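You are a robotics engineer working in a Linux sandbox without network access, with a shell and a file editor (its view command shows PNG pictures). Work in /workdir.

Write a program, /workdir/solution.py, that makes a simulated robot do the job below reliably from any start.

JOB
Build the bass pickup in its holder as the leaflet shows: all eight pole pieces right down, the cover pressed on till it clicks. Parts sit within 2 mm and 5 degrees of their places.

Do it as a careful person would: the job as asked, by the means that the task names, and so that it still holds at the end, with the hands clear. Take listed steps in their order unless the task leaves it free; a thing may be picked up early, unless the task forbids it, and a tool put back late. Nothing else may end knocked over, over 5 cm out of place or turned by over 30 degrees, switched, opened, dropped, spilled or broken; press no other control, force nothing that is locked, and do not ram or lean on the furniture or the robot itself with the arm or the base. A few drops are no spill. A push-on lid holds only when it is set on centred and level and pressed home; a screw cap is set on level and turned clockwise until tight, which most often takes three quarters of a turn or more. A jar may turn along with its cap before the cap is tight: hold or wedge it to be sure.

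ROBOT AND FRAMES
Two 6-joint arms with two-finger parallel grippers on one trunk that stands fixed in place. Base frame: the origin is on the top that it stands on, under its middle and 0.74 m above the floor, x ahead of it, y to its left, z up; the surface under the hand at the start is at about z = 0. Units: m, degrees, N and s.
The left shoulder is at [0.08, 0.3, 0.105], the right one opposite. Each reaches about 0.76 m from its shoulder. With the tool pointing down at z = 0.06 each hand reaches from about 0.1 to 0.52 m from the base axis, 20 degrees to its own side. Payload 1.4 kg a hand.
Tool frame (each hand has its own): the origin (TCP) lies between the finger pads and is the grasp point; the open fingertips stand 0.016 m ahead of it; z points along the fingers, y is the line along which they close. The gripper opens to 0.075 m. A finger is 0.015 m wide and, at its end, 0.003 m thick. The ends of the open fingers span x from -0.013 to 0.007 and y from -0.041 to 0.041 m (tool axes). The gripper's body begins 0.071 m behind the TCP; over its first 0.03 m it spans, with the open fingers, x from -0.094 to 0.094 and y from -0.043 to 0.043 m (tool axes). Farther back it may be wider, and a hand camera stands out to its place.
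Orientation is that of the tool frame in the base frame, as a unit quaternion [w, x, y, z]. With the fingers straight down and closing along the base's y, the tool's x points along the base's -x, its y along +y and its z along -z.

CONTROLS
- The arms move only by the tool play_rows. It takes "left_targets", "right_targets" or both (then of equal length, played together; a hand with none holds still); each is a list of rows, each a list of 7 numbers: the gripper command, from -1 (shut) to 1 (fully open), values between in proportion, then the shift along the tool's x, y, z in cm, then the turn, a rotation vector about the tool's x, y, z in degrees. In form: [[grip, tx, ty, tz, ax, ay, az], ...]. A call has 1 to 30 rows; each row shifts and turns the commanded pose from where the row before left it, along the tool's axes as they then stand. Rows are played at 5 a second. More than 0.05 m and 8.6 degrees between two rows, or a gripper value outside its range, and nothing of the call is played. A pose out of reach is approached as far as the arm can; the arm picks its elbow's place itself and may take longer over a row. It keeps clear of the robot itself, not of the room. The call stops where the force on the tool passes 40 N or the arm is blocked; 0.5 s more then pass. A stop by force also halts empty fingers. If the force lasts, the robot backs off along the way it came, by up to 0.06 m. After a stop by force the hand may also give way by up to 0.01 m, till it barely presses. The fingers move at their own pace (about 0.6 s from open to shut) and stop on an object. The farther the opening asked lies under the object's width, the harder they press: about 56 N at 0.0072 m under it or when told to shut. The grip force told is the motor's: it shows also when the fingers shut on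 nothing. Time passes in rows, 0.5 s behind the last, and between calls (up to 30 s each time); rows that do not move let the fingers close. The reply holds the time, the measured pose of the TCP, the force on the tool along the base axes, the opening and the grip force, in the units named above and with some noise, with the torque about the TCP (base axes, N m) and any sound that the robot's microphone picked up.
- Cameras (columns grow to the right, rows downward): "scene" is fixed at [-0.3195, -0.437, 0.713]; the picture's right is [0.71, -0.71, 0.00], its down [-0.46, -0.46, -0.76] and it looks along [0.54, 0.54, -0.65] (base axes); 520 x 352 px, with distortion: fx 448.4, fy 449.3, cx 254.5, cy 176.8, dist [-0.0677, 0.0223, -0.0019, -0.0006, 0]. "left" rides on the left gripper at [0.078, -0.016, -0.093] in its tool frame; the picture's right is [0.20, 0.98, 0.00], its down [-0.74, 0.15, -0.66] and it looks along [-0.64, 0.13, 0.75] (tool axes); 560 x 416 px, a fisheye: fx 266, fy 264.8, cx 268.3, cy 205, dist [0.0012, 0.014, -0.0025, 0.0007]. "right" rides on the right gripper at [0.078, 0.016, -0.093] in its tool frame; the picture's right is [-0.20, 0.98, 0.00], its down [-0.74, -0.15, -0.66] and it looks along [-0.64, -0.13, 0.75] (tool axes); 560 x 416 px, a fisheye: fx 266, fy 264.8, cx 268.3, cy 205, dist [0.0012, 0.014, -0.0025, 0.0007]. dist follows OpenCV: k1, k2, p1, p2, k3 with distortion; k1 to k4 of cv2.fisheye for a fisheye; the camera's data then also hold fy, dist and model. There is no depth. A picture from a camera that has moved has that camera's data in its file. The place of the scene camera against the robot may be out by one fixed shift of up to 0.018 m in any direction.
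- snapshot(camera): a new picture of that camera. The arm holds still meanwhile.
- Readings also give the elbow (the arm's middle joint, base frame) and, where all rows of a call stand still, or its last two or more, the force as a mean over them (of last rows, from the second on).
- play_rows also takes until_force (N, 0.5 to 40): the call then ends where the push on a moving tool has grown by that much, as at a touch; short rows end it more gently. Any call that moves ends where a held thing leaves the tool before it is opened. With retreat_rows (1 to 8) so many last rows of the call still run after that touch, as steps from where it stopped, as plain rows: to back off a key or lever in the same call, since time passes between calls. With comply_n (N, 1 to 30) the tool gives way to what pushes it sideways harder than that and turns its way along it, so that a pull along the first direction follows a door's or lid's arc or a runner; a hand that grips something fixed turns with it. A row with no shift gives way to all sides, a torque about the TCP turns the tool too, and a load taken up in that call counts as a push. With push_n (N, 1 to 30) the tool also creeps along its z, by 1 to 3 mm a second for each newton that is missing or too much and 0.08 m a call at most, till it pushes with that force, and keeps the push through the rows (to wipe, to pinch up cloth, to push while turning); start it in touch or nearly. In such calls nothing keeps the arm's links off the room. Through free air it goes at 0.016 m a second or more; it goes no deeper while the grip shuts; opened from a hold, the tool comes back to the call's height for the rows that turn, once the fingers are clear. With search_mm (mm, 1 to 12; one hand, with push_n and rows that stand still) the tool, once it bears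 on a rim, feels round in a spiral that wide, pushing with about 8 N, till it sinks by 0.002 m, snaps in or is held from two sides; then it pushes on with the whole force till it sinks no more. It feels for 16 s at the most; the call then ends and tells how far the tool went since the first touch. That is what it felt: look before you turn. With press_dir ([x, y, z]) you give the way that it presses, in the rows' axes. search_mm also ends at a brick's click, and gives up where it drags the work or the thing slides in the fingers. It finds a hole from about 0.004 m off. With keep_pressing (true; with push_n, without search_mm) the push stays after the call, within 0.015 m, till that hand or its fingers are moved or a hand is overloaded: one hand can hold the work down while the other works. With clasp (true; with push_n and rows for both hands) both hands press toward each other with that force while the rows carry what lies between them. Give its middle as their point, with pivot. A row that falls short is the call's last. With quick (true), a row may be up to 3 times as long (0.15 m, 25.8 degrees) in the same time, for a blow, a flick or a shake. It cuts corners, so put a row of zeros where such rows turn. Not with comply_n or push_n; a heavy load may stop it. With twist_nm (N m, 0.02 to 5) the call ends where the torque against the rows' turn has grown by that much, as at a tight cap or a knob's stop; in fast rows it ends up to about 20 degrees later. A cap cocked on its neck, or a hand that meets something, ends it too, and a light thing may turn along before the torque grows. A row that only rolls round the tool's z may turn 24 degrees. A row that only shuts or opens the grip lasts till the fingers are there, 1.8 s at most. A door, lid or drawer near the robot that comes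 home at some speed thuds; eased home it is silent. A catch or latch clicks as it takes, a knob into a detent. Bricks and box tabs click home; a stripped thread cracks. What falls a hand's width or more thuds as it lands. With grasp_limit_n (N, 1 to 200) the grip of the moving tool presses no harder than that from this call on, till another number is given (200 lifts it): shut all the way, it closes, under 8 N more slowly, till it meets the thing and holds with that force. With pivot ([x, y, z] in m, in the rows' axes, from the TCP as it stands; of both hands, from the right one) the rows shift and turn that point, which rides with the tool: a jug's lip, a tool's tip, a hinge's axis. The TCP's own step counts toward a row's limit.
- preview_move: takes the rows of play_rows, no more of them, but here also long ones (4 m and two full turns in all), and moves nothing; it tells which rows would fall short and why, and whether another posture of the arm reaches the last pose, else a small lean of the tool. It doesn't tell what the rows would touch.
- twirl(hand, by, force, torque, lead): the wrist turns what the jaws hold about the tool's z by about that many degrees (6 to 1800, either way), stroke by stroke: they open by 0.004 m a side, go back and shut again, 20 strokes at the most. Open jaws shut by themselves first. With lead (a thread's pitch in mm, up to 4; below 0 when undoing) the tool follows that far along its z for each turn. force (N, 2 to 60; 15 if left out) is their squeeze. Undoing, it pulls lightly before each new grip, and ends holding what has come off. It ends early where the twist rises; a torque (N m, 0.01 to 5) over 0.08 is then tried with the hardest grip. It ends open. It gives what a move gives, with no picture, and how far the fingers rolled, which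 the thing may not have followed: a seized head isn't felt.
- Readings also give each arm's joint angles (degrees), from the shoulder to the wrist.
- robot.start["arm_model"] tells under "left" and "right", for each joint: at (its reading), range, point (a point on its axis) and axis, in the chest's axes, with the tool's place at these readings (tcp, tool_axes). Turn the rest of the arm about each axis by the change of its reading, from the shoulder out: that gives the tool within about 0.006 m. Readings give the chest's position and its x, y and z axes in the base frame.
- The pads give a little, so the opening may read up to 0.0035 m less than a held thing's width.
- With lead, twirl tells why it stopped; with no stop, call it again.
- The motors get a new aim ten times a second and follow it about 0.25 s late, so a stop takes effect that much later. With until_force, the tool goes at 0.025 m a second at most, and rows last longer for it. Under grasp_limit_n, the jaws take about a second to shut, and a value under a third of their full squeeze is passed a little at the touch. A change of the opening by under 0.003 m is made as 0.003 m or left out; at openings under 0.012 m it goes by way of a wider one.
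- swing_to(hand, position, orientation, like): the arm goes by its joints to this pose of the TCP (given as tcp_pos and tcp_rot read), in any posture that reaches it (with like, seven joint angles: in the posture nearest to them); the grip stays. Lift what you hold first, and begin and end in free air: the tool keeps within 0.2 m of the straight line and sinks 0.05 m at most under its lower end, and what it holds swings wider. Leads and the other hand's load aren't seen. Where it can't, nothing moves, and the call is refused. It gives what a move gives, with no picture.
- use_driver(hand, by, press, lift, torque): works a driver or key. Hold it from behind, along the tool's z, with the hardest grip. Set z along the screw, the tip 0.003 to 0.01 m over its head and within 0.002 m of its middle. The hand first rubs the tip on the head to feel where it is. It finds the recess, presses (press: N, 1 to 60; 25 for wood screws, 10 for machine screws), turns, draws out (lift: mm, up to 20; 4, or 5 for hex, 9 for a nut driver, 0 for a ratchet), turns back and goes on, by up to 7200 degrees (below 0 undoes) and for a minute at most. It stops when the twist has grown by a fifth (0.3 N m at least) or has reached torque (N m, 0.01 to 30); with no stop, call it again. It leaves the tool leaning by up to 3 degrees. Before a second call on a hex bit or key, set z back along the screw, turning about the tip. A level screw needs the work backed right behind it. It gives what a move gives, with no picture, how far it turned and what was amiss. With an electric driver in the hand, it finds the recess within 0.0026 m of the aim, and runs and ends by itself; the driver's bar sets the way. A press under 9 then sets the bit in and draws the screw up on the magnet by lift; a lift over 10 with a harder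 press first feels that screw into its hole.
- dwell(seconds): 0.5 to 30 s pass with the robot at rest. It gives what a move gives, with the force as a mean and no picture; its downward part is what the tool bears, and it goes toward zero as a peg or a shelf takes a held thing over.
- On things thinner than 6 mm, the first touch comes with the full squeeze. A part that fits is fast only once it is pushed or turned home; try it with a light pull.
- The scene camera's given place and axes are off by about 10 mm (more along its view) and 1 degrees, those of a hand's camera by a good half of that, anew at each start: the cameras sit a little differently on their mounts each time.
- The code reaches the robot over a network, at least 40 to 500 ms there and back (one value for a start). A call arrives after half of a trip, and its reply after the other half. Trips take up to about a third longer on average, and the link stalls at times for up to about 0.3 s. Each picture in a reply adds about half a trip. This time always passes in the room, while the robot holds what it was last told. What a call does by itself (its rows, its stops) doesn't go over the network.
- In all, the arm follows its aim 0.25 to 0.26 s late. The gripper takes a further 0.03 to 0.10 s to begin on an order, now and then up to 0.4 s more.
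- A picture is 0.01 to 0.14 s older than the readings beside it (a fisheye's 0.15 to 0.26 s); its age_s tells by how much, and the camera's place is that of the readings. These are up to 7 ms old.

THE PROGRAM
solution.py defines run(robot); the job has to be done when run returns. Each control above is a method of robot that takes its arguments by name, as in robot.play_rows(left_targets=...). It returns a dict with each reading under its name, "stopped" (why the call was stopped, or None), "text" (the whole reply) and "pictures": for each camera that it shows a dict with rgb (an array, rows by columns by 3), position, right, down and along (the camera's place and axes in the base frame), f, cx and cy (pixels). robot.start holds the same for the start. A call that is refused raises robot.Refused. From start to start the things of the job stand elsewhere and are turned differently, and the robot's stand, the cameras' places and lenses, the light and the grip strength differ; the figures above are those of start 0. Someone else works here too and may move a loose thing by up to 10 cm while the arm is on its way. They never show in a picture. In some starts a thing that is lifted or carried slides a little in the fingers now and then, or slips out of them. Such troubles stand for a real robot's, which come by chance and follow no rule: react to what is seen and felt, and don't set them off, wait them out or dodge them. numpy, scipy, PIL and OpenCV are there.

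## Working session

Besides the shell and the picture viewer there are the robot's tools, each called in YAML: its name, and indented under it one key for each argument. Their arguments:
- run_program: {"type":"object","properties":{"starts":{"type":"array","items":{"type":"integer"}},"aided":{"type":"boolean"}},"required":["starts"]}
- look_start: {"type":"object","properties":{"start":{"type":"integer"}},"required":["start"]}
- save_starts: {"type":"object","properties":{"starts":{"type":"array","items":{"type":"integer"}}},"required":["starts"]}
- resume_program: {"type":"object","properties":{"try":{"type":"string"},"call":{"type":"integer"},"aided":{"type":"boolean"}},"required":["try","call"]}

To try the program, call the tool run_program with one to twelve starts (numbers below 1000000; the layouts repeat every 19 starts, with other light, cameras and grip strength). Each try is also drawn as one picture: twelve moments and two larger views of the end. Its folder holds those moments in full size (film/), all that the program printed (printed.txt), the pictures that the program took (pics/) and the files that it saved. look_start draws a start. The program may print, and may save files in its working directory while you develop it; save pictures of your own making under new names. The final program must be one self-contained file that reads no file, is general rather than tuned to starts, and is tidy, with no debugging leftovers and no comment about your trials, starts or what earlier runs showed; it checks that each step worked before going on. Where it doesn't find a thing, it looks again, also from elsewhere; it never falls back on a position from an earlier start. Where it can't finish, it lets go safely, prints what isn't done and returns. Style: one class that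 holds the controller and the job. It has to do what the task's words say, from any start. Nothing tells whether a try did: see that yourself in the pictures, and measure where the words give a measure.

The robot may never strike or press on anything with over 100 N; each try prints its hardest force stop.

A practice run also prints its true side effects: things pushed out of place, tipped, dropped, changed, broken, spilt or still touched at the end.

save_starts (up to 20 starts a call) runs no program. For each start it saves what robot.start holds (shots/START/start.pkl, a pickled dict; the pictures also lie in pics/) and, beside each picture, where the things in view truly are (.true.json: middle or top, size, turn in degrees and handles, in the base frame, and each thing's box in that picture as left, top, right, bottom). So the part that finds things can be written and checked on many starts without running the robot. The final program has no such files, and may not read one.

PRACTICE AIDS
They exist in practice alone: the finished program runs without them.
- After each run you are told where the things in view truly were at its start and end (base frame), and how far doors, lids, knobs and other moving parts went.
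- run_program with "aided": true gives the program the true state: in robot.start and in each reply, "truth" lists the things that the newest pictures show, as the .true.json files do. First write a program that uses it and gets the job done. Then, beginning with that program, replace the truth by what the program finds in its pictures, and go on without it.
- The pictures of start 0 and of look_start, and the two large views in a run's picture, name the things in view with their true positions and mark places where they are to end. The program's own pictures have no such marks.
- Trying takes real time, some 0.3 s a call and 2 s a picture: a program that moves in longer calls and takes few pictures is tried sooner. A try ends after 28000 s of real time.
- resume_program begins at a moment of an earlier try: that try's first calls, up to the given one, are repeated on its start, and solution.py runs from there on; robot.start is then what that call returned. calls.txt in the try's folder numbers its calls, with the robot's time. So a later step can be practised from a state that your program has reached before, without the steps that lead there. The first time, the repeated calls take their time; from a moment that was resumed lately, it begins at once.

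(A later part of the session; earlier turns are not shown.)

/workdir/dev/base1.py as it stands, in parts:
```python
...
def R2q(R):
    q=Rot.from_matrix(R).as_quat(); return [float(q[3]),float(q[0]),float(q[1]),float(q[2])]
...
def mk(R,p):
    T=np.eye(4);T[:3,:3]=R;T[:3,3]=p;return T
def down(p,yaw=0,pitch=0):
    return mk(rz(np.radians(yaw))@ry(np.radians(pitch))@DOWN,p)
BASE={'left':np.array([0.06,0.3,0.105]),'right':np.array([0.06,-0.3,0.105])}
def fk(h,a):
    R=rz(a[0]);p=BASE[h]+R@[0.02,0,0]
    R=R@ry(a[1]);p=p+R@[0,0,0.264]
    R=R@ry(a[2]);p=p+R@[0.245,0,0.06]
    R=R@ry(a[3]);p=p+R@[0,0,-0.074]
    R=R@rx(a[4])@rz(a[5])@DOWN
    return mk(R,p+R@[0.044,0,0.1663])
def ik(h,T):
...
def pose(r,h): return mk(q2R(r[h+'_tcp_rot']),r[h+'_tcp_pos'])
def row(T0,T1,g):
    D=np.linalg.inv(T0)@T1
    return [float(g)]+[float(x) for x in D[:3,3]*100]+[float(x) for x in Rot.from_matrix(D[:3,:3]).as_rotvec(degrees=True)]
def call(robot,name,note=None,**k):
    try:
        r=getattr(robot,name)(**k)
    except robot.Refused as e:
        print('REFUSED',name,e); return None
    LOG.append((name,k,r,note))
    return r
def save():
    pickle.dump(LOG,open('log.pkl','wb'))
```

```bash
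cd /workdir; cat > tmp/k3.py <<'EOF'
exec(open('dev/base1.py').read())
import sys
L=pickle.load(open(sys.argv[1]+'/log.pkl','rb'))
h='left';a0=ik(h,L[0][3])
for n,k,r,T in L:
    if n=='snapshot': continue
    a=ik(h,pose(r,h));ac=ik(h,T)
    print(n[:4],r['time_s'],np.degrees(ac-a0)[0].round(1),np.degrees(a-a0).round(2),np.degrees(ac-a).round(2),(1000*(pose(r,h)[:3,3]-T[:3,3])).round(1),r[h+'_contact_force'])
EOF
python3 tmp/k3.py runs/004_start1
```

```text
swin 1.4 0.0 [-0.26  2.15 -1.14  1.79 -1.    2.59] [ 0.26 -2.15  1.14 -1.79  1.   -2.59] [-7.4 -0.7 -6.9] [4.0, -6.6, 1.4]
dwel 2.7 0.0 [-0.26  1.79 -1.07  1.4  -0.92  0.89] [ 0.26 -1.79  1.07 -1.4   0.92 -0.89] [-4.9 -1.6 -5.5] [5.3, -7.3, 1.3]
dwel 4.0 0.0 [-0.29  1.89 -1.18  1.54 -0.82  0.93] [ 0.29 -1.89  1.18 -1.54  0.82 -0.93] [-4.9 -1.5 -5.5] [5.6, -6.1, 1.1]
dwel 5.4 0.0 [-0.28  1.88 -1.16  1.53 -0.82  0.92] [ 0.28 -1.88  1.16 -1.53  0.82 -0.92] [-4.9 -1.4 -5.5] [4.5, -6.2, 2.0]
dwel 6.7 0.0 [-0.27  1.86 -1.13  1.52 -0.82  0.91] [ 0.27 -1.86  1.13 -1.52  0.82 -0.91] [-4.9 -1.3 -5.5] [4.4, -6.7, 2.0]
play 8.5 -0.0 [-0.26  1.84 -1.11  1.51 -0.81  0.9 ] [ 0.26 -1.84  1.11 -1.51  0.81 -0.9 ] [-4.9 -1.2 -5.5] [4.2, -6.2, 0.9]
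play 10.4 0.2 [-0.17  1.62 -0.29  1.28 -0.6   0.81] [ 0.37 -1.42  0.49 -0.88  1.   -0.41] [-5.4 -2.  -5.9] [4.4, -6.9, 1.3]
play 11.8 0.4 [-0.05  1.76 -0.47  1.57 -0.27  0.85] [ 0.45 -1.36  0.87 -0.77  1.07 -0.05] [-4.  -4.1 -4.2] [2.3, -4.5, -0.3]
play 13.2 0.6 [ 0.21  1.61 -0.23  1.39  0.31  0.93] [ 0.39 -1.01  0.83 -0.19  0.89  0.27] [-1.4 -5.3 -2.8] [3.8, -6.8, 1.6]
play 14.6 0.8 [0.23 1.63 0.02 1.49 0.76 0.93] [ 0.57 -0.83  0.78  0.11  0.84  0.67] [-0.9 -6.8 -2.3] [3.6, -5.2, 1.9]
play 16.5 1.0 [0.51 1.74 0.03 1.73 1.2  1.15] [ 0.49 -0.74  0.97  0.27  0.8   0.85] [ 0.8 -7.6 -1.3] [1.6, -4.1, 1.2]
play 17.9 1.2 [0.76 1.63 0.31 1.69 1.41 1.72] [ 0.44 -0.43  0.89  0.71  0.99  0.68] [ 1.6 -8.9 -0.5] [2.7, -3.6, 1.4]
play 19.3 1.4 [0.84 1.67 0.87 1.72 2.05 2.15] [ 0.56 -0.27  0.53  1.08  0.75  0.65] [ 1.6 -8.8 -1.1] [1.2, -2.0, 0.8]
play 20.7 1.6 [1.09 1.65 0.91 2.17 2.49 2.42] [ 0.51 -0.05  0.69  1.03  0.71  0.78] [ 2.5 -9.   0.5] [0.5, -2.2, 0.1]
play 22.5 1.8 [1.2  1.63 1.18 2.07 2.69 2.89] [0.6  0.17 0.62 1.53 0.91 0.71] [  3.  -11.1   0.8] [1.4, -2.9, 1.9]
play 23.9 2.0 [1.45 1.64 1.53 2.66 3.09 3.26] [0.55 0.36 0.47 1.34 0.91 0.74] [ 2.3 -9.8  1.3] [1.1, -3.3, 1.7]
play 25.4 1.8 [1.44 1.62 1.55 2.65 3.09 3.27] [0.36 0.18 0.25 0.95 0.51 0.33] [ 1.5 -6.3  0.4] [0.8, -0.7, 0.6]
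play 26.8 1.6 [1.48 1.66 1.5  2.65 2.97 3.3 ] [ 0.12 -0.06  0.1   0.55  0.23 -0.1 ] [ 0.9 -2.9 -0.7] [-0.1, 1.0, 0.1]
play 28.6 1.4 [1.38 1.64 1.5  2.56 2.98 3.23] [ 0.02 -0.24 -0.1   0.24 -0.18 -0.43] [ 0.2  0.  -1.7] [2.4, -2.9, 0.6]
play 30.0 1.2 [1.25 1.64 1.48 2.57 2.87 3.03] [-0.05 -0.44 -0.28 -0.17 -0.47 -0.63] [-0.9  2.8 -2.8] [0.4, -0.7, -0.4]
play 31.4 1.0 [1.18 1.66 1.43 2.49 2.87 3.1 ] [-0.18 -0.66 -0.43 -0.49 -0.87 -1.1 ] [-1.4  5.7 -3.9] [1.5, -0.7, -0.4]
play 32.8 0.8 [1.13 1.61 1.47 2.35 2.56 2.56] [-0.33 -0.81 -0.67 -0.75 -0.96 -0.96] [-2.2  8.3 -5.3] [-0.1, -0.2, -1.0]
play 34.7 0.6 [0.99 1.63 1.29 2.47 2.12 2.03] [-0.39 -1.03 -0.69 -1.27 -0.92 -0.83] [-3.6 10.2 -6.2] [0.6, 0.2, -2.1]
play 36.1 0.4 [0.77 1.61 1.28 2.13 1.8  1.66] [-0.37 -1.21 -0.88 -1.33 -1.   -0.86] [-4.4 11.3 -7.9] [-0.6, 2.3, -2.0]
play 37.6 0.2 [0.57 1.63 0.88 2.15 1.24 1.51] [-0.37 -1.43 -0.68 -1.75 -0.84 -1.11] [-5.4 11.6 -8.3] [0.7, 1.1, -3.6]
play 39.0 -0.0 [0.32 1.53 0.75 1.56 1.06 1.09] [-0.32 -1.53 -0.75 -1.56 -1.06 -1.09] [-4.8 11.6 -9.4] [-0.6, 1.1, -2.9]
play 40.8 -0.2 [0.16 1.53 0.65 0.84 0.54 0.51] [-0.36 -1.73 -0.85 -1.24 -0.94 -0.91] [ -4.2  11.  -11.4] [0.6, 0.5, -2.7]
play 42.2 -0.4 [-0.11  1.23  0.65  0.31  0.13 -0.05] [-0.29 -1.63 -1.05 -1.11 -0.93 -0.75] [ -4.5  11.  -11.9] [2.1, -0.6, -2.6]
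play 43.6 -0.6 [-0.28  1.07  0.47  0.05 -0.3  -0.21] [-0.32 -1.67 -1.07 -1.25 -0.9  -0.99] [ -5.1  11.6 -12.4] [0.8, 0.0, -3.2]
play 45.0 -0.8 [-0.43  0.88  0.18 -0.17 -0.73 -0.71] [-0.37 -1.68 -0.98 -1.43 -0.87 -0.89] [ -5.   12.  -12.2] [1.2, -0.7, -2.8]
play 46.9 -1.0 [-0.73  0.88 -0.02 -0.33 -1.17 -1.22] [-0.27 -1.88 -0.98 -1.67 -0.83 -0.78] [ -6.   12.3 -13.5] [-0.6, 0.9, -3.7]
play 48.3 -1.2 [-0.98  0.47 -0.35 -0.99 -1.57 -1.44] [-0.22 -1.67 -0.85 -1.41 -0.83 -0.96] [ -5.1  10.7 -12.2] [0.3, 0.8, -2.9]
play 49.8 -1.4 [-0.97  0.27 -0.49 -1.45 -2.   -2.08] [-0.43 -1.67 -0.91 -1.35 -0.8  -0.72] [ -4.   11.5 -12.7] [0.2, 0.7, -3.2]
play 51.2 -1.6 [-1.21 -0.09 -0.41 -1.99 -2.32 -2.39] [-0.39 -1.51 -1.19 -1.21 -0.88 -0.81] [ -4.4  12.  -13.2] [2.3, -1.1, -2.1]
play 53.0 -1.8 [-1.41 -0.27 -0.55 -2.37 -2.76 -2.74] [-0.39 -1.53 -1.25 -1.23 -0.84 -0.86] [ -4.7  12.2 -13.8] [1.1, 0.1, -3.1]
play 54.5 -2.0 [-1.5  -0.26 -0.79 -2.49 -3.22 -3.35] [-0.5  -1.74 -1.21 -1.51 -0.78 -0.65] [ -4.8  13.4 -15.1] [0.3, 0.7, -3.4]
play 55.9 -1.8 [-1.55 -0.32 -0.72 -2.61 -3.1  -3.22] [-0.25 -1.48 -1.08 -0.99 -0.5  -0.38] [ -4.5   9.5 -13. ] [0.8, 0.1, -3.8]
play 57.3 -1.6 [-1.47 -0.32 -0.77 -2.56 -3.1  -3.29] [-0.13 -1.28 -0.83 -0.64 -0.1   0.09] [ -3.8   6.1 -10.9] [0.9, -0.2, -2.2]
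play 59.1 -1.4 [-1.39 -0.31 -0.89 -2.45 -2.99 -3.22] [-0.01 -1.09 -0.51 -0.35  0.19  0.42] [-2.9  2.9 -8.5] [0.6, -1.3, -2.1]
play 60.5 -1.2 [-1.31 -0.24 -0.98 -2.31 -2.99 -3.14] [ 0.11 -0.96 -0.22 -0.09  0.59  0.74] [-2.4 -0.3 -6.7] [0.5, -0.8, -1.7]
play 62.0 -1.0 [-1.21 -0.36 -0.84 -2.46 -2.87 -2.75] [ 0.21 -0.64 -0.16  0.46  0.87  0.75] [-1.6 -3.3 -4.9] [2.2, -3.5, -0.2]
play 63.3 -0.8 [-1.17 -0.23 -0.95 -2.24 -2.52 -2.32] [ 0.37 -0.57  0.15  0.64  0.92  0.72] [-1.  -5.8 -3.3] [2.0, -1.7, -0.4]
play 65.2 -0.6 [-1.05 -0.24 -0.91 -2.14 -2.17 -2.05] [ 0.45 -0.36  0.31  0.94  0.97  0.85] [ 0.1 -7.8 -1.6] [0.0, -2.2, -0.2]
play 66.6 -0.4 [-0.9  -0.34 -0.74 -2.32 -1.7  -1.57] [ 0.5  -0.06  0.34  1.52  0.9   0.77] [ 1.9 -9.9  0. ] [1.2, -2.7, 0.3]
play 68.0 -0.2 [-0.75 -0.28 -0.77 -1.63 -1.15 -1.08] [0.55 0.08 0.57 1.23 0.75 0.68] [ 1.9 -9.8  1.8] [0.8, -2.1, 0.6]
play 69.4 -0.0 [-0.44 -0.21 -0.82 -1.18 -0.82 -0.68] [0.44 0.21 0.82 1.18 0.82 0.68] [  3.  -10.2   3.4] [0.7, -2.1, 1.8]
play 71.3 0.2 [-0.34 -0.3  -0.66 -0.68 -0.5  -0.46] [0.54 0.5  0.86 1.08 0.9  0.86] [  2.5 -10.7   5. ] [0.8, -1.6, 1.7]
play 72.7 0.4 [-0.18 -0.21 -0.38 -0.21 -0.08  0.02] [0.58 0.61 0.78 1.01 0.88 0.78] [  2.  -10.3   5.3] [0.1, -1.1, 1.4]
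play 74.1 0.6 [-0.04 -0.22 -0.03 -0.07  0.36  0.37] [0.64 0.82 0.63 1.27 0.84 0.83] [  2.3 -10.9   5.6] [-0.4, -1.9, 1.4]
play 75.5 0.8 [ 0.26 -0.14 -0.12  0.63  0.55  0.87] [0.54 0.94 0.92 0.97 1.05 0.73] [  2.4 -10.9   7.2] [-1.4, 0.5, 1.4]
play 77.4 1.0 [ 0.35 -0.05  0.26  1.    1.08  1.28] [0.65 1.05 0.74 1.   0.92 0.72] [  1.9 -10.7   7. ] [-1.7, 0.4, 1.1]
play 78.8 1.2 [0.82 0.21 0.29 1.29 1.28 1.63] [0.38 0.99 0.91 1.11 1.12 0.77] [  3.4 -10.8   6.9] [-1.1, 0.1, 0.8]
play 80.2 1.4 [0.85 0.39 0.43 2.03 1.91 2.03] [0.55 1.01 0.97 0.77 0.89 0.77] [  2.5 -10.2   7.4] [-2.0, 0.3, 0.5]
play 81.6 1.6 [1.07 0.39 0.64 2.21 2.34 2.48] [0.53 1.21 0.96 0.99 0.86 0.72] [  3.4 -10.8   8.1] [-0.9, -0.1, 2.0]
play 83.4 1.8 [1.31 0.62 0.75 2.46 2.65 2.83] [0.49 1.18 1.05 1.14 0.95 0.77] [  4.1 -11.5   7.9] [0.0, -0.7, 1.8]
play 84.8 2.0 [1.42 0.63 1.09 2.6  3.18 3.08] [0.58 1.37 0.91 1.4  0.82 0.92] [  4.6 -11.9   8. ] [0.3, -0.3, 2.4]
play 86.2 1.8 [1.47 0.69 1.14 2.72 3.05 3.19] [0.33 1.11 0.66 0.88 0.55 0.41] [ 3.2 -7.9  6.7] [-2.3, 1.3, 1.2]
play 87.7 1.6 [1.36 0.71 1.13 2.73 3.16 3.23] [ 0.24  0.89  0.47  0.47  0.04 -0.03] [ 2.4 -4.6  5.7] [0.3, 0.5, 1.1]
play 89.5 1.4 [1.35 0.78 1.05 2.72 3.06 3.08] [ 0.05  0.62  0.35  0.08 -0.26 -0.28] [ 1.8 -1.5  4.5] [-0.5, 0.5, 0.5]
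play 90.9 1.2 [1.22 0.68 1.2  2.55 2.94 3.11] [-0.02  0.52  0.   -0.15 -0.54 -0.71] [0.5 1.3 3.2] [-1.3, 2.1, 0.2]
play 92.3 1.0 [1.14 0.78 1.02 2.63 2.83 3.02] [-0.14  0.22 -0.02 -0.63 -0.83 -1.02] [-0.2  4.   2.2] [0.3, 1.0, 0.2]
play 93.7 0.8 [1.14 0.65 1.14 2.37 2.41 2.35] [-0.34  0.15 -0.34 -0.77 -0.81 -0.75] [-0.8  6.5  0.8] [-0.4, 2.2, -0.8]
play 95.6 0.6 [1.12 0.67 1.04 2.41 2.08 1.87] [-0.52 -0.07 -0.44 -1.21 -0.88 -0.67] [-1.6  9.2 -0.4] [-0.4, 2.1, -0.9]
play 97.0 0.4 [0.86 0.73 0.99 2.39 1.85 1.64] [-0.46 -0.33 -0.59 -1.59 -1.05 -0.84] [-3.3 11.1 -2. ] [-2.3, 3.9, -2.4]
play 98.4 0.2 [0.8  0.74 0.85 1.92 1.21 0.94] [-0.6  -0.54 -0.65 -1.52 -0.81 -0.54] [-3.  11.3 -3.7] [-0.4, 3.0, -1.6]
play 99.8 -0.0 [0.52 0.72 0.76 1.32 1.01 1.04] [-0.52 -0.72 -0.76 -1.32 -1.01 -1.04] [-3.1 11.3 -5.3] [-0.9, 2.2, -2.7]
dwel 102.0 -0.0 [0.47 0.73 0.67 1.4  1.01 0.77] [-0.47 -0.73 -0.67 -1.4  -1.01 -0.77] [-3. 11. -5.] [-0.7, 2.6, -1.7]
dwel 103.8 -0.0 [0.49 0.66 0.68 1.35 0.9  0.75] [-0.49 -0.66 -0.68 -1.35 -0.9  -0.75] [-3.  10.7 -4.7] [-1.1, 1.9, -2.5]
dwel 105.6 -0.0 [0.41 0.62 0.71 1.25 1.02 0.82] [-0.41 -0.62 -0.71 -1.25 -1.02 -0.82] [-2.9 10.4 -4.6] [-1.4, 2.6, -1.8]
dwel 107.4 -0.0 [0.43 0.67 0.57 1.33 0.91 0.73] [-0.43 -0.67 -0.57 -1.33 -0.91 -0.73] [-2.8 10.  -4.4] [-1.0, 1.8, -2.9]
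dwel 109.2 -0.0 [0.4  0.71 0.46 1.39 0.91 0.76] [-0.4  -0.71 -0.46 -1.39 -0.91 -0.76] [-2.8  9.7 -4.2] [-1.0, 2.1, -3.0]
dwel 111.0 -0.0 [0.38 0.54 0.63 1.17 0.92 0.77] [-0.38 -0.54 -0.63 -1.17 -0.92 -0.77] [-2.7  9.5 -4. ] [-0.7, 2.6, -2.9]
play 112.0 1.6 [0.93 0.7  0.55 2.08 2.11 2.13] [0.67 0.9  1.05 1.12 1.09 1.07] [  3.2 -12.4   6.5] [-1.0, -2.0, 2.4]
dwel 113.3 1.6 [0.98 0.66 0.69 2.14 2.55 2.67] [0.62 0.94 0.91 1.06 0.65 0.53] [  3.3 -10.7   6.6] [-1.3, -1.7, 1.3]
dwel 114.7 1.6 [1.   0.63 0.75 2.11 2.55 2.64] [0.6  0.97 0.85 1.09 0.65 0.56] [  3.3 -10.5   6.5] [-0.2, -0.6, 1.0]
dwel 116.0 1.6 [1.03 0.71 0.68 2.21 2.54 2.62] [0.57 0.89 0.92 0.99 0.66 0.58] [  3.3 -10.3   6.4] [-1.0, -0.8, 1.5]
dwel 117.2 1.6 [1.02 0.69 0.68 2.23 2.54 2.79] [0.58 0.91 0.92 0.97 0.66 0.41] [  3.1 -10.3   6.5] [-0.4, -1.0, 0.8]
dwel 118.5 1.6 [1.02 0.66 0.74 2.2  2.54 2.79] [0.58 0.94 0.86 1.   0.66 0.41] [  3.  -10.2   6.4] [-0.5, -1.2, 2.6]
dwel 119.8 1.6 [1.05 0.74 0.67 2.3  2.53 2.77] [0.55 0.86 0.93 0.9  0.67 0.43] [  3.  -10.    6.3] [0.0, -1.4, 1.3]
dwel 121.4 -0.8 [1.07 0.72 0.76 2.24 2.53 2.75] [-1.87 -1.52 -1.56 -3.84 -4.13 -4.35] [-3.5 34.1 -9.8] [-1.1, -0.2, 1.0]
dwel 122.7 -0.8 [1.11 0.83 0.66 2.33 2.53 2.7 ] [-1.91 -1.63 -1.46 -3.93 -4.13 -4.3 ] [ -3.3  34.3 -10. ] [-1.0, 0.1, 1.2]
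dwel 124.0 -0.8 [1.13 0.81 0.69 2.33 2.53 2.69] [-1.93 -1.61 -1.49 -3.93 -4.13 -4.29] [ -3.3  34.4 -10. ] [-0.4, -0.5, 0.6]
dwel 125.3 -0.8 [1.13 0.79 0.74 2.29 2.53 2.76] [-1.93 -1.59 -1.54 -3.89 -4.13 -4.36] [ -3.4  34.5 -10.1] [-0.7, -0.2, 1.7]
dwel 126.6 -0.8 [1.16 0.77 0.8  2.26 2.53 2.74] [-1.96 -1.57 -1.6  -3.86 -4.13 -4.34] [ -3.4  34.7 -10.2] [-0.8, 0.5, 1.6]
dwel 127.9 -0.8 [1.17 0.75 0.84 2.23 2.53 2.73] [-1.97 -1.55 -1.64 -3.83 -4.13 -4.33] [ -3.4  34.8 -10.3] [-0.6, 1.0, 0.5]
```

```bash
cd /workdir; cat >> dev/base1.py <<'EOF'
def jac(h,a):
    T=fk(h,a);J=np.zeros((6,6))
    for i in range(6):
        b=a.copy();b[i]+=1e-6;T1=fk(h,b)
        J[:3,i]=(T1[:3,3]-T[:3,3])/1e-6
        W=T1[:3,:3]@T[:3,:3].T;J[3:,i]=np.array([W[2,1],W[0,2],W[1,0]])/1e-6
    return J
LO=np.radians([-148,-88,-88,-178,-88,-118]);HI=np.radians([148,118,85,-2,88,118])
def margin(h,T):
    a=ik(h,T)
    if a is None: return -99
    return np.degrees(min((a-LO).min(),(HI-a).min()))
EOF
cat > tmp/k4.py <<'EOF'
exec(open('dev/base1.py').read())
L=pickle.load(open('runs/004_start1/log.pkl','rb'))
h='left';E=[];Tq=[]
for n,k,r,T in L[:-6]:
    if n=='snapshot': continue
    a=ik(h,pose(r,h));ac=ik(h,T)
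    E.append(ac-a);Tq.append(jac(h,a).T@np.r_[r[h+'_contact_force'],r[h+'_moment']])
E=np.array(E);Tq=np.array(Tq)
for j in range(6):
    p=np.polyfit(E[:,j],Tq[:,j],1);print(j,p,np.std(Tq[:,j]-np.polyval(p,E[:,j])))
print(L[5][2]['text'])
# reach
for yaw in [0,-45,-90,45,90]:
  for pit in [0,-15,-30]:
    s=''
    for z in [0.02,0.05,0.08,0.12,0.16]:
        ok=[r for r in np.arange(0.05,0.7,0.005) if margin('left',down([0.06+r,0.3,z],yaw,pit))>3]
        s+=' z%.2f: %s'%(z,'%.3f-%.3f'%(min(ok),max(ok)) if ok else '-----------')
    print(yaw,pit,s)
EOF
python3 tmp/k4.py
```

```text
0 [-50.5614   0.0177] 0.18894610857997177
1 [-22.5023  -0.1019] 0.5998101080237815
2 [-62.7079  -0.1141] 0.6935345201920621
3 [-2.613 -0.279] 0.6717155967268151
4 [-11.0891  -0.0254] 0.08502159110931859
5 [-3.4256 -0.0247] 0.0751545821776299
taken
0 0  z0.02: 0.050-0.460 z0.05: 0.050-0.440 z0.08: 0.050-0.420 z0.12: 0.075-0.375 z0.16: 0.165-0.285
0 -15  z0.02: 0.050-0.530 z0.05: 0.050-0.520 z0.08: 0.050-0.505 z0.12: 0.060-0.480 z0.16: 0.095-0.445
0 -30  z0.02: 0.060-0.595 z0.05: 0.050-0.585 z0.08: 0.050-0.575 z0.12: 0.050-0.555 z0.16: 0.070-0.530
-45 0  z0.02: 0.050-0.470 z0.05: 0.050-0.455 z0.08: 0.050-0.430 z0.12: 0.085-0.385 z0.16: 0.175-0.295
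-45 -15  z0.02: 0.050-0.525 z0.05: 0.050-0.510 z0.08: 0.050-0.495 z0.12: 0.080-0.465 z0.16: 0.120-0.420
-45 -30  z0.02: 0.060-0.570 z0.05: 0.070-0.560 z0.08: 0.080-0.545 z0.12: 0.100-0.525 z0.16: 0.125-0.500
-90 0  z0.02: 0.050-0.500 z0.05: 0.050-0.485 z0.08: 0.060-0.460 z0.12: 0.115-0.415 z0.16: 0.205-0.325
-90 -15  z0.02: 0.050-0.500 z0.05: 0.055-0.480 z0.08: 0.080-0.455 z0.12: 0.130-0.410 z0.16: 0.245-0.295
-90 -30  z0.02: 0.115-0.495 z0.05: 0.115-0.470 z0.08: 0.115-0.445 z0.12: 0.180-0.385 z0.16: -----------
45 0  z0.02: 0.050-0.470 z0.05: 0.050-0.455 z0.08: 0.050-0.430 z0.12: 0.085-0.385 z0.16: 0.175-0.295
45 -15  z0.02: 0.050-0.525 z0.05: 0.050-0.510 z0.08: 0.050-0.495 z0.12: 0.080-0.465 z0.16: 0.120-0.420
45 -30  z0.02: 0.060-0.570 z0.05: 0.070-0.560 z0.08: 0.080-0.545 z0.12: 0.100-0.525 z0.16: 0.125-0.500
90 0  z0.02: 0.050-0.500 z0.05: 0.050-0.485 z0.08: 0.060-0.460 z0.12: 0.115-0.415 z0.16: 0.205-0.325
90 -15  z0.02: 0.050-0.500 z0.05: 0.055-0.480 z0.08: 0.080-0.455 z0.12: 0.130-0.410 z0.16: 0.245-0.295
90 -30  z0.02: 0.115-0.495 z0.05: 0.115-0.470 z0.08: 0.115-0.445 z0.12: 0.180-0.385 z0.16: -----------
```

```bash
cd /workdir; cat > dev/ctl1.py <<'EOF'
class Ctl:
    def __init__(s,robot):
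        s.robot=robot;s.q={};s.c={};s.g={'left':1,'right':1}
        s.d=np.radians([0.45,1.4,0.95,1.25,0.88,0.8])
        s.read(robot.start)
    def read(s,r):
        s.T={h:pose(r,h) for h in BASE}
        for h in BASE: s.q[h]=ik(h,s.T[h])
        s.r=r
    def swing(s,h,T):
        r=call(s.robot,'swing_to',note=T,hand=h,position=[float(x) for x in T[:3,3]],orientation=R2q(T[:3,:3]))
        if r is None: return False
        s.c[h]=ik(h,T);s.read(r);return True
    def play(s,h,cs,hold=0,**k):
        rows=[];c=s.c[h]
        for c1 in cs:
            a=row(fk(h,c),fk(h,c1),s.g[h])
            n=int(max(np.linalg.norm(a[1:4])/4.5,np.linalg.norm(a[4:])/8))+1
            for i in range(n):
                rows.append(row(fk(h,c+(c1-c)*i/n),fk(h,c+(c1-c)*(i+1)/n),s.g[h]))
            c=c1
        rows+=[[s.g[h],0,0,0,0,0,0]]*hold
        for i in range(0,len(rows),30):
            r=call(s.robot,'play_rows',note=(h,c.copy()),**{h+'_targets':rows[i:i+30]},**k)
            if r['stopped']: print('STOP',r['stopped'])
        s.c[h]=c;s.read(r);return r
    def line(s,h,T1,step=0.02,hold=1):
        T0=s.T[h];w=Rot.from_matrix(T1[:3,:3]@T0[:3,:3].T).as_rotvec()
        n=int(max(np.linalg.norm(T1[:3,3]-T0[:3,3])/step,np.linalg.norm(w)/np.radians(6)))+1
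        q=s.q[h].copy();e=s.c[h]-q;cs=[]
        for i in range(1,n+1):
            u=i/n;q1=ik(h,mk(Rot.from_rotvec(w*u).as_matrix()@T0[:3,:3],T0[:3,3]+u*(T1[:3,3]-T0[:3,3])))
            if q1 is None: print('no ik');return
            e=np.where(abs(q1-q)>np.radians(0.05),s.d*np.sign(q1-q),e);q=q1;cs.append(q+e)
        return s.play(h,cs,hold)
    def snap(s,h,note=None):
        return call(s.robot,'snapshot',note=(note,s.T.get(h),s.c.get(h),s.r.get(h+'_gripper_width')),camera=h)
    def grip(s,h,g):
        s.g[h]=g;return s.play(h,[],3)
EOF
cat dev/base1.py dev/ctl1.py > solution.py; cat >> solution.py <<'EOF'
def run(robot):
    C=Ctl(robot);h='left'
    C.swing(h,down([0.36,0.28,0.11]))
    C.swing('right',down([0.30,-0.36,0.11]))
    def view(name,p,yaw,pit,z,back=0.0):
        T=down([p[0],p[1],z],yaw,pit)
        T[:2,3]+=back*np.array([np.cos(np.radians(yaw)),np.sin(np.radians(yaw))])
        if margin(h,T)<2: print('skip',name,yaw,pit,z,margin(h,T));return
        U=C.T[h].copy()
        if U[2,3]<0.07 and np.linalg.norm(U[:2,3]-T[:2,3])>0.03:
            U[2,3]=0.075
            if margin(h,U)>1: C.line(h,U)
            U=T.copy();U[2,3]=max(z,0.075)
            if margin(h,U)>1: C.line(h,U)
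        C.line(h,T,hold=2)
        print(name,yaw,pit,z,(1000*(C.T[h][:3,3]-T[:3,3])).round(1),np.degrees(C.q[h]-ik(h,T)).round(2))
        C.snap(h,name)
    C.snap(h,'open');C.grip(h,0);C.snap(h,'half');C.grip(h,-1)
    coil=[0.392,0.258];plate=[0.191,0.207];hold=[0.315,0.07];coil2=[0.397,0.042]
    for yaw,pit,z,b in [(0,0,0.045,0.03),(-45,0,0.045,0.03),(-90,0,0.045,0.02),(-90,-30,0.04,0.03),(45,0,0.045,0.02),(90,0,0.045,0.02),(90,-35,0.04,0.03)]: view('coil',coil,yaw,pit,z,b)
    for yaw,pit,z,b in [(0,0,0.06,0.03),(40,0,0.06,0.03),(-45,0,0.06,0.03),(-100,0,0.06,0.03),(-130,0,0.06,0.03),(-12,-30,0.055,0.04),(-12,-40,0.05,0.04),(-70,-35,0.055,0.05)]: view('plate',plate,yaw,pit,z,b)
    for yaw,pit,z,b in [(-90,0,0.10,0.0),(-90,0,0.06,0.02),(-90,-30,0.055,0.03),(-135,0,0.07,0.02),(-45,0,0.06,0.02),(-45,-30,0.06,0.03),(0,0,0.06,0.03),(0,0,0.11,0.0),(0,-35,0.055,0.04),(45,0,0.07,0.02),(0,12,0.05,0.0)]: view('holder',hold,yaw,pit,z,b)
    for yaw,pit,z,b in [(-60,-25,0.06,0.0),(-30,-25,0.06,0.0),(-60,-40,0.06,0.02)]: view('block',[0.263,-0.11],yaw,pit,z,b)
    for yaw,pit,z,b in [(-60,-35,0.06,-0.03),(-40,-45,0.06,-0.03)]: view('cover',[0.40,-0.14],yaw,pit,z,b)
    for yaw,pit,z,b in [(-60,0,0.04,0.02),(-30,-35,0.04,0.02)]: view('pole',[0.22,0.082],yaw,pit,z,b)
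    view('x',[0.28,0.12],-90,-35,0.12,0)
    C.grip(h,1)
    for yaw,pit,g in [(0,0,1),(0,0,-0.7),(90,0,-0.7),(90,0,1),(45,0,1),(120,0,1)]:
        C.line('right',down([0.25,-0.02,0.10],yaw,pit));C.grip('right',g)
        C.snap(h,('grip',C.T['right'].copy(),g));C.snap('right','rgrip')
    call(robot,'snapshot',camera='scene')
    h='right'
    C.line('left',down([0.36,0.28,0.11]))
    C.grip(h,-1)
    for yaw,pit,z,b in [(90,0,0.05,0.02),(45,0,0.05,0.02),(0,0,0.05,0.02),(0,-35,0.045,0.03),(-45,0,0.05,0.02),(90,-30,0.045,0.03)]: view('cover',[0.415,-0.157],yaw,pit,z,b)
    for yaw,pit,z,b in [(90,0,0.07,0.02),(45,0,0.07,0.02),(0,0,0.07,0.02),(0,-35,0.06,0.03)]: view('block',[0.263,-0.123],yaw,pit,z,b)
    for yaw,pit,z,b in [(90,0,0.07,0.02),(45,0,0.07,0.02),(0,0,0.07,0.02),(120,0,0.07,0.02),(90,-25,0.06,0.02)]: view('holder',hold,yaw,pit,z,b)
    save()
EOF
```

```text
(no output)
```

run_program:
  starts: [1]
  aided: true

```text
start 1: the program crashed; ended at 118 s after 81 calls; force stops 0; side effects: none; picture: runs/005_start1/film.png
truly, at the start (base frame, m): pickup baseplate middle [0.191, 0.207, 0.023], turned -102.0 degrees; pickup coil middle [0.397, 0.042, 0.007], turned -100.0 degrees; pickup coil middle [0.392, 0.258, 0.007], turned -175.0 degrees; pole piece middle [0.245, -0.145, 0.015], turned -79.0 degrees; pole piece middle [0.387, -0.259, 0.011], turned 53.0 degrees; pole piece middle [0.274, -0.065, 0.015], turned -79.0 degrees; pole piece middle [0.281, -0.101, 0.015], turned -79.0 degrees; pole piece middle [0.288, -0.136, 0.015], turned -79.0 degrees; pole piece middle [0.275, -0.252, 0.011], turned -150.0 degrees; pickup cover middle [0.415, -0.157, 0.009], turned -92.0 degrees; leaflet middle [0.605, 0.152, 0.133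], turned -92.0 degrees; pole block middle [0.263, -0.123, 0.006], turned -79.0 degrees; plate rest middle [0.191, 0.207, 0.009], turned -102.0 degrees
truly, at the end (base frame, m): pickup baseplate middle [0.191, 0.207, 0.023], turned -102.0 degrees; pickup coil middle [0.397, 0.042, 0.007], turned -100.0 degrees; pickup coil middle [0.392, 0.258, 0.007], turned -175.0 degrees; pole piece middle [0.245, -0.145, 0.015], turned -79.0 degrees; pole piece middle [0.387, -0.259, 0.011], turned 53.0 degrees; pole piece middle [0.274, -0.065, 0.015], turned -79.0 degrees; pole piece middle [0.281, -0.101, 0.015], turned -79.0 degrees; pole piece middle [0.288, -0.136, 0.015], turned -79.0 degrees; pole piece middle [0.275, -0.252, 0.011], turned -150.0 degrees; pickup cover middle [0.415, -0.157, 0.009], turned -92.0 degrees; plate rest middle [0.191, 0.207, 0.009], turned -102.0 degrees; pole block middle [0.263, -0.123, 0.006], turned -79.0 degrees; leaflet middle [0.605, 0.152, 0.133], turned -92.0 degrees
  1.4] [ 0.13 -0.77  0.18 -0.1  -0.23 -0.4 ]
plate -45 0 0.06 [-2.   1.  -0.9] [-0.09  0.35  0.05  0.4  -0.11 -0.2 ]
plate -100 0 0.06 [0.2 0.9 1.5] [-0.01 -0.79  0.2   0.03  0.27  0.1 ]
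plate -130 0 0.06 [0.6 0.2 1.5] [ 0.36 -0.64 -0.01  0.1  -0.16 -0.3 ]
plate -12 -30 0.055 [-25.6  -0.8   4.5] [ -6.15   2.48  -3.89   9.64 -11.33 -48.67]
plate -12 -40 0.05 [-27.2   5.7   6.4] [  5.03   2.59  -6.26  13.87 -24.81 -59.62]
plate -70 -35 0.055 [-47.1  79.9  15.9] [-15.18  16.35 -13.45  47.81  18.85 -85.35]
holder -90 0 0.1 [-154.5  169.9  -28.6] [ -2.36 -41.49  51.71  11.59  -0.69 -73.97]
holder -90 0 0.06 [-154.5  189.5   11.2] [ -0.66 -45.72  48.79  18.78  -0.56 -76.11]
holder -90 -30 0.055 [-154.7  199.9   16.6] [ -9.53 -28.83  23.76  47.49  21.93 -71.45]
holder -135 0 0.07 [-140.1  183.8    2.3] [  2.54 -35.95  37.2   20.68  -0.14 -34.83]
holder -45 0 0.06 [-168.7  184.4   12.6] [  -7.69  -50.07   55.03   17.07   -0.08 -114.7 ]
holder -45 -30 0.06 [-225.9  157.6   -5. ] [-23.25 -31.85  25.16  45.09 -10.44 -68.98]
holder 0 0 0.06 [-102.3  258.5   95.4] [  15.07  -51.81   38.11   18.03   16.51 -133.69]
holder 0 0 0.11 [-42.1 243.3  57.5] [  17.9   -41.     33.85    9.92   15.68 -149.72]
holder 0 -35 0.055 [-163.1  220.9   61.9] [  21.94  -43.17   15.66   48.5   -23.22 -105.98]
holder 45 0 0.07 [-50.3 251.4 117.7] [  19.8   -37.17   13.75   18.35   12.82 -173.48]
holder 0 12 0.05 [-33.6 230.9 133.2] [  13.91  -49.67   27.65   11.08   19.52 -130.5 ]
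block -60 -25 0.06 [-56.9 366.2  50.1] [ 26.85 -53.49  43.91  34.67   2.87 -69.23]
REFUSED play_rows row 1 steps farther than a row can; nothing moved
Traceback (most recent call last):
  File "solution.py", line 122, in run
    for yaw,pit,z,b in [(-60,-25,0.06,0.0),(-30,-25,0.06,0.0),(-60,-40,0.06,0.02)]: view('block',[0.263,-0.11],yaw,pit,z,b)
                                                                                    ~~~~^^^^^^^^^^^^^^^^^^^^^^^^^^^^^^^^^^^
  File "solution.py", line 114, in view
    C.line(h,T,hold=2)
    ~~~~~~^^^^^^^^^^^^
  File "solution.py", line 95, in line
    return s.play(h,cs,hold)
           ~~~~~~^^^^^^^^^^^
  File "solution.py", line 85, in play
    if r['stopped']: print('STOP',r['stopped'])
       ~^^^^^^^^^^^
TypeError: 'NoneType' object is not subscriptable
```

```bash
cd /workdir/runs/005_start1; head -30 printed.txt; sed -n 30,50p calls.txt
```

```text
coil 0 0 0.045 [-1.2 -0.3 -2.6] [-0.08  0.19  0.36 -0.2   0.08  0.19]
coil -45 0 0.045 [-0.8  0.2 -2.5] [-0.04  0.35  0.12 -0.02  0.07 -0.13]
coil -90 0 0.045 [ 0.4 -0.2 -1.4] [-0.03  0.52 -0.35  0.18  0.06  0.19]
coil -90 -30 0.04 [-0.1  1.  -1.3] [ 0.07  0.42 -0.29  0.33  0.2  -0.03]
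coil 45 0 0.045 [-1.6 -0.4 -2.9] [-0.05  0.36  0.24  0.02 -0.    0.19]
coil 90 0 0.045 [ 0.4  0.8 -0.7] [ 0.01  0.3  -0.27  0.19  0.26  0.16]
coil 90 -35 0.04 [-0.8 -0.4 -2.2] [ 0.    0.39 -0.02  0.05 -0.2  -0.15]
plate 0 0 0.06 [-4.   1.8 -3. ] [-0.08  0.36  0.61  0.17 -0.01 -0.38]
plate 40 0 0.06 [-0.1 -0.1  1.4] [ 0.13 -0.77  0.18 -0.1  -0.23 -0.4 ]
plate -45 0 0.06 [-2.   1.  -0.9] [-0.09  0.35  0.05  0.4  -0.11 -0.2 ]
plate -100 0 0.06 [0.2 0.9 1.5] [-0.01 -0.79  0.2   0.03  0.27  0.1 ]
plate -130 0 0.06 [0.6 0.2 1.5] [ 0.36 -0.64 -0.01  0.1  -0.16 -0.3 ]
plate -12 -30 0.055 [-25.6  -0.8   4.5] [ -6.15   2.48  -3.89   9.64 -11.33 -48.67]
plate -12 -40 0.05 [-27.2   5.7   6.4] [  5.03   2.59  -6.26  13.87 -24.81 -59.62]
plate -70 -35 0.055 [-47.1  79.9  15.9] [-15.18  16.35 -13.45  47.81  18.85 -85.35]
holder -90 0 0.1 [-154.5  169.9  -28.6] [ -2.36 -41.49  51.71  11.59  -0.69 -73.97]
holder -90 0 0.06 [-154.5  189.5   11.2] [ -0.66 -45.72  48.79  18.78  -0.56 -76.11]
holder -90 -30 0.055 [-154.7  199.9   16.6] [ -9.53 -28.83  23.76  47.49  21.93 -71.45]
holder -135 0 0.07 [-140.1  183.8    2.3] [  2.54 -35.95  37.2   20.68  -0.14 -34.83]
holder -45 0 0.06 [-168.7  184.4   12.6] [  -7.69  -50.07   55.03   17.07   -0.08 -114.7 ]
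holder -45 -30 0.06 [-225.9  157.6   -5. ] [-23.25 -31.85  25.16  45.09 -10.44 -68.98]
holder 0 0 0.06 [-102.3  258.5   95.4] [  15.07  -51.81   38.11   18.03   16.51 -133.69]
holder 0 0 0.11 [-42.1 243.3  57.5] [  17.9   -41.     33.85    9.92   15.68 -149.72]
holder 0 -35 0.055 [-163.1  220.9   61.9] [  21.94  -43.17   15.66   48.5   -23.22 -105.98]
holder 45 0 0.07 [-50.3 251.4 117.7] [  19.8   -37.17   13.75   18.35   12.82 -173.48]
holder 0 12 0.05 [-33.6 230.9 133.2] [  13.91  -49.67   27.65   11.08   19.52 -130.5 ]
block -60 -25 0.06 [-56.9 366.2  50.1] [ 26.85 -53.49  43.91  34.67   2.87 -69.23]
REFUSED play_rows row 1 steps farther than a row can; nothing moved
Traceback (most recent call last):
30 49.5 s play_rows
31 50.9 s play_rows
32 51.2 s snapshot
33 54.5 s play_rows
34 54.8 s snapshot
35 57.4 s play_rows
36 57.7 s snapshot
37 59.1 s play_rows
38 62.7 s play_rows
39 66.3 s play_rows
40 66.6 s snapshot
41 70.8 s play_rows
42 71.0 s snapshot
43 72.6 s play_rows
44 75.8 s play_rows
45 78.1 s play_rows
46 78.3 s snapshot
47 79.5 s play_rows
48 79.8 s snapshot
49 81.0 s play_rows
50 81.3 s snapshot
```

View /workdir/runs/005_start1/film.png

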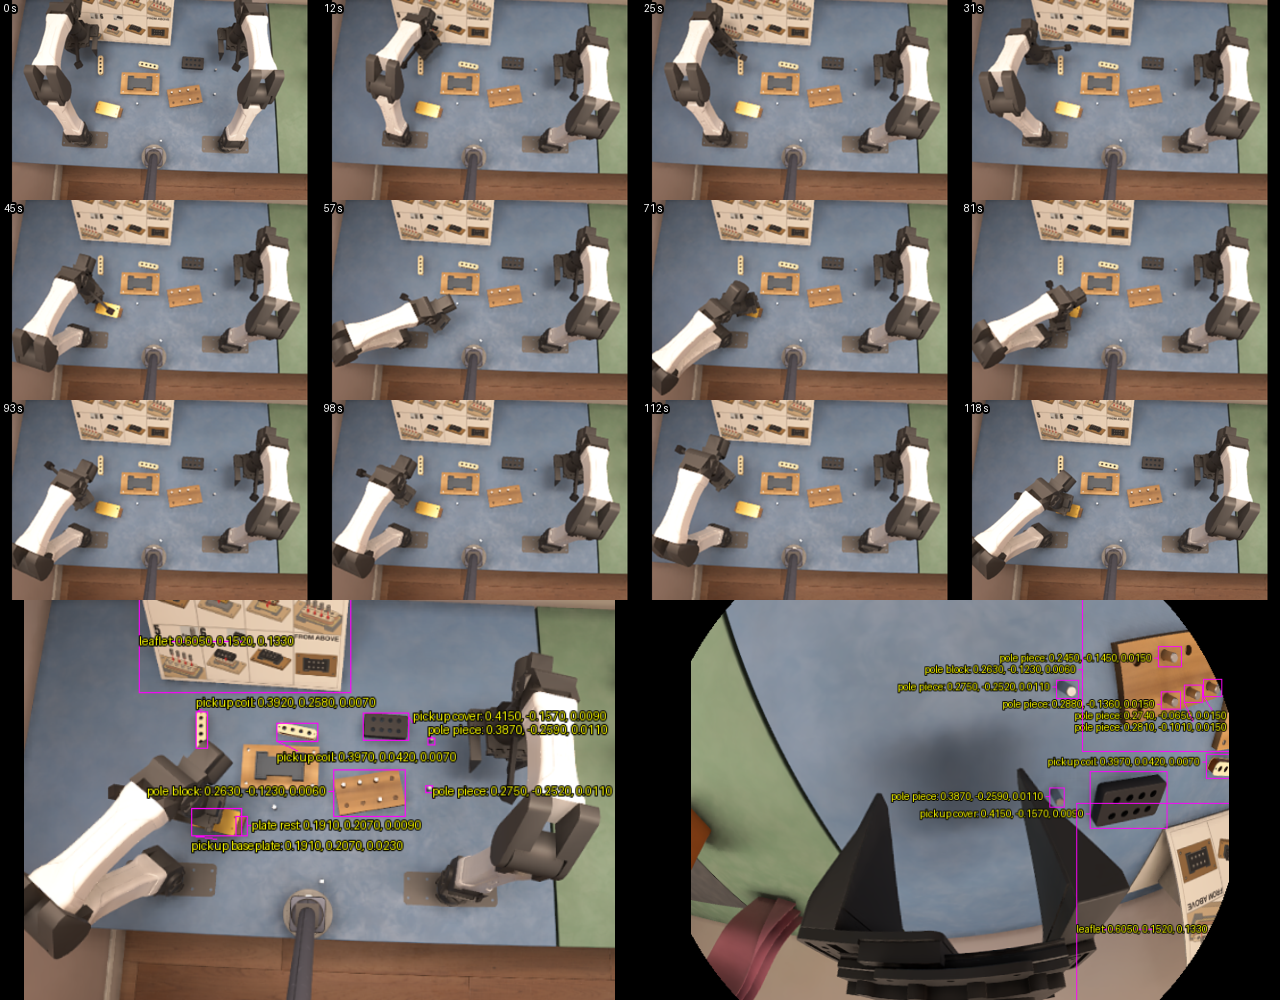

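```bash
cd /workdir; python3 - <<'EOF'
s=open('dev/ctl1.py').read()
s=s.replace("""            if r['stopped']: print('STOP',r['stopped'])
        s.c[h]=c;s.read(r);return r""","""            if r['stopped']: print('STOP',r['stopped'])
            for l in r['text'].split('\\n'):
                if not l.startswith(('left_','right_','time_s','chest','left joints allow','right joints allow')): print('   >>',l)
        s.c[h]=c;s.read(r)
        if np.degrees(abs(s.q[h]-c)).max()>3.5:
            print('   resync',np.degrees(s.q[h]-c));s.swing(h,s.T[h])
        return r""")
s=s.replace("n=int(max(np.linalg.norm(a[1:4])/4.5,np.linalg.norm(a[4:])/8))+1","n=int(max(np.linalg.norm(a[1:4])/3.5,np.linalg.norm(a[4:])/6.5,np.degrees(abs(c1-c)).max()/7))+1")
open('dev/ctl1.py','w').write(s)
t=open('solution.py').read()
t=t[t.index('def run(robot):'):].replace('def run(robot):','def run1(robot):')
t=t.replace("(-12,-30,0.055,0.04),(-12,-40,0.05,0.04),(-70,-35,0.055,0.05)]","(-100,-30,0.055,0.05),(-100,-40,0.05,0.05),(-70,-35,0.055,0.06),(-12,-30,0.055,0.06),(-60,0,0.08,0.08)]")
t+="""
def run(robot):
    try: run1(robot)
    finally: save()
"""
open('solution.py','w').write(open('dev/base1.py').read()+s+t)
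EOF
```

```text
(no output)
```

run_program:
  starts: [1]
  aided: true

```text
start 1: the program ran to its end; ended at 246 s after 155 calls; force stops 0; side effects: none; picture: runs/006_start1/film.png
truly, at the start (base frame, m): pickup baseplate middle [0.191, 0.207, 0.023], turned -102.0 degrees; pickup coil middle [0.397, 0.042, 0.007], turned -100.0 degrees; pickup coil middle [0.392, 0.258, 0.007], turned -175.0 degrees; pole piece middle [0.245, -0.145, 0.015], turned -79.0 degrees; pole piece middle [0.387, -0.259, 0.011], turned 53.0 degrees; pole piece middle [0.274, -0.065, 0.015], turned -79.0 degrees; pole piece middle [0.281, -0.101, 0.015], turned -79.0 degrees; pole piece middle [0.288, -0.136, 0.015], turned -79.0 degrees; pole piece middle [0.275, -0.252, 0.011], turned -150.0 degrees; pickup cover middle [0.415, -0.157, 0.009], turned -92.0 degrees; leaflet middle [0.605, 0.152, 0.133], turned -92.0 degrees; pole block middle [0.263, -0.123, 0.006], turned -79.0 degrees; plate rest middle [0.191, 0.207, 0.009], turned -102.0 degrees
truly, at the end (base frame, m): pickup baseplate middle [0.191, 0.207, 0.023], turned -102.0 degrees; pickup coil middle [0.397, 0.042, 0.007], turned -100.0 degrees; pickup coil middle [0.392, 0.258, 0.007], turned -175.0 degrees; pole piece middle [0.221, 0.082, 0.011], turned -112.0 degrees; pole piece middle [0.067, -0.026, 0.011], turned 3.0 degrees; pole piece middle [0.245, -0.145, 0.015], turned -79.0 degrees; pole piece middle [0.387, -0.259, 0.011], turned 53.0 degrees; pole piece middle [0.274, -0.065, 0.015], turned -79.0 degrees; pole piece middle [0.281, -0.101, 0.015], turned -79.0 degrees; pole piece middle [0.288, -0.136, 0.015], turned -79.0 degrees; pole piece middle [0.275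, -0.252, 0.011], turned -150.0 degrees; pickup cover middle [0.417, -0.157, 0.009], turned -92.0 degrees; plate rest middle [0.191, 0.207, 0.009], turned -102.0 degrees; pole block middle [0.263, -0.123, 0.006], turned -79.0 degrees; leaflet middle [0.605, 0.152, 0.133], turned -92.0 degrees
er 0 -35 0.055 [-1.2  1.5 -1.1] [ 0.11  0.04  0.03  0.44 -0.13  0.16]
holder 45 0 0.07 [-2.2  1.2 -3.2] [-0.1   0.1   0.61 -0.11  0.15  0.28]
holder 0 12 0.05 [-0.8  0.9 -1.9] [ 0.03  0.05  0.43 -0.22  0.08  0.19]
block -60 -25 0.06 [-1.5  2.4 -3.3] [-0.01 -0.    0.63 -0.05 -0.02  0.22]
block -30 -25 0.06 [-0.6  1.1 -1.1] [-0.   -0.08  0.34 -0.06 -0.    0.13]
block -60 -40 0.06 [-1.7  1.2 -2.8] [-0.17  0.14  0.2   0.19  0.17  0.08]
cover -60 -35 0.06 [-1.   0.3 -2.1] [-0.08  0.16  0.08  0.1   0.03 -0.16]
cover -40 -45 0.06 [-1.6  0.9 -5.7] [-0.02  0.44  0.26  0.03 -0.24 -0.08]
pole -60 0 0.04 [-4.6  6.5 -1.1] [-0.01  0.03  0.57  1.15 -0.05 -0.25]
pole -30 -35 0.04 [-0.9  0.4  2.4] [-0.21 -0.68  0.05  0.38  0.25  0.31]
x -90 -35 0.12 [-1.3  0.5  0.5] [-0.13 -0.5   0.31 -0.02  0.15 -0.09]
   >> right hand out of reach, approached as far as the arm can: row 9 (row 9: the arm would meet the other arm; short by 0.0 m and 6.0 degrees)
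   resync [ -6.3891   2.5901  -2.0166   1.6042   0.5402 -46.0702]
   >> right hand out of reach, approached as far as the arm can: row 2 (row 2: the arm would meet the other arm; short by 0.002 m and 3.0 degrees)
   resync [ -6.3741   2.661   -2.102    1.5543   0.0256 -43.7638]
   >> right hand out of reach, approached as far as the arm can: row 1 (row 1: the arm would meet the other arm; short by 0.003 m and 2.0 degrees)
   >> right hand out of reach, approached as far as the arm can: row 2 (row 2: the arm would meet the other arm; short by 0.0 m and 6.0 degrees)
   resync [ -8.6982   6.3696  -7.252    3.1893  -0.7147 -69.0122]
cover 90 0 0.05 [ 1.9 -2.9 -1.9] [-0.35  0.32  0.01 -0.19 -0.39 -0.06]
cover 45 0 0.05 [-2.  -1.   0.1] [-0.03 -0.38  0.65 -0.04  0.12  0.31]
cover 0 0 0.05 [ 0.5 -1.2 -5.4] [-0.18  0.38  0.62 -0.79  0.07  0.3 ]
cover 0 -35 0.045 [ 0.2 -0.3 -1.5] [-0.07  0.19  0.09 -0.2   0.04 -0.07]
cover -45 0 0.05 [-2.3 -1.4 -0.7] [-0.08  0.32 -0.26  0.84 -0.06  0.16]
cover 90 -30 0.045 [-1.6  0.3 -1.1] [ 0.13 -0.01  0.24  0.01 -0.02  0.02]
block 90 0 0.07 [ 1.7 -1.1 -1.4] [-0.31  0.24  0.07 -0.18 -0.11  0.31]
block 45 0 0.07 [ 0.1 -2.5 -1.3] [-0.18  0.44 -0.11  0.47 -0.21  0.57]
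block 0 0 0.07 [ 0.7  0.4 -0.7] [ 0.17  0.15 -0.06 -0.15 -0.32 -0.05]
block 0 -35 0.06 [0.7 0.2 2.1] [-0.24 -0.26 -0.24  0.18  0.32  0.11]
skip holder 90 0 0.07 -99
skip holder 45 0 0.07 -99
skip holder 0 0 0.07 -3.980229067147698
skip holder 120 0 0.07 0.5007393829768415
holder 90 -25 0.06 [ 0.2  0.3 -2.2] [-0.02  0.5  -0.36  0.2   0.03 -0.11]
```

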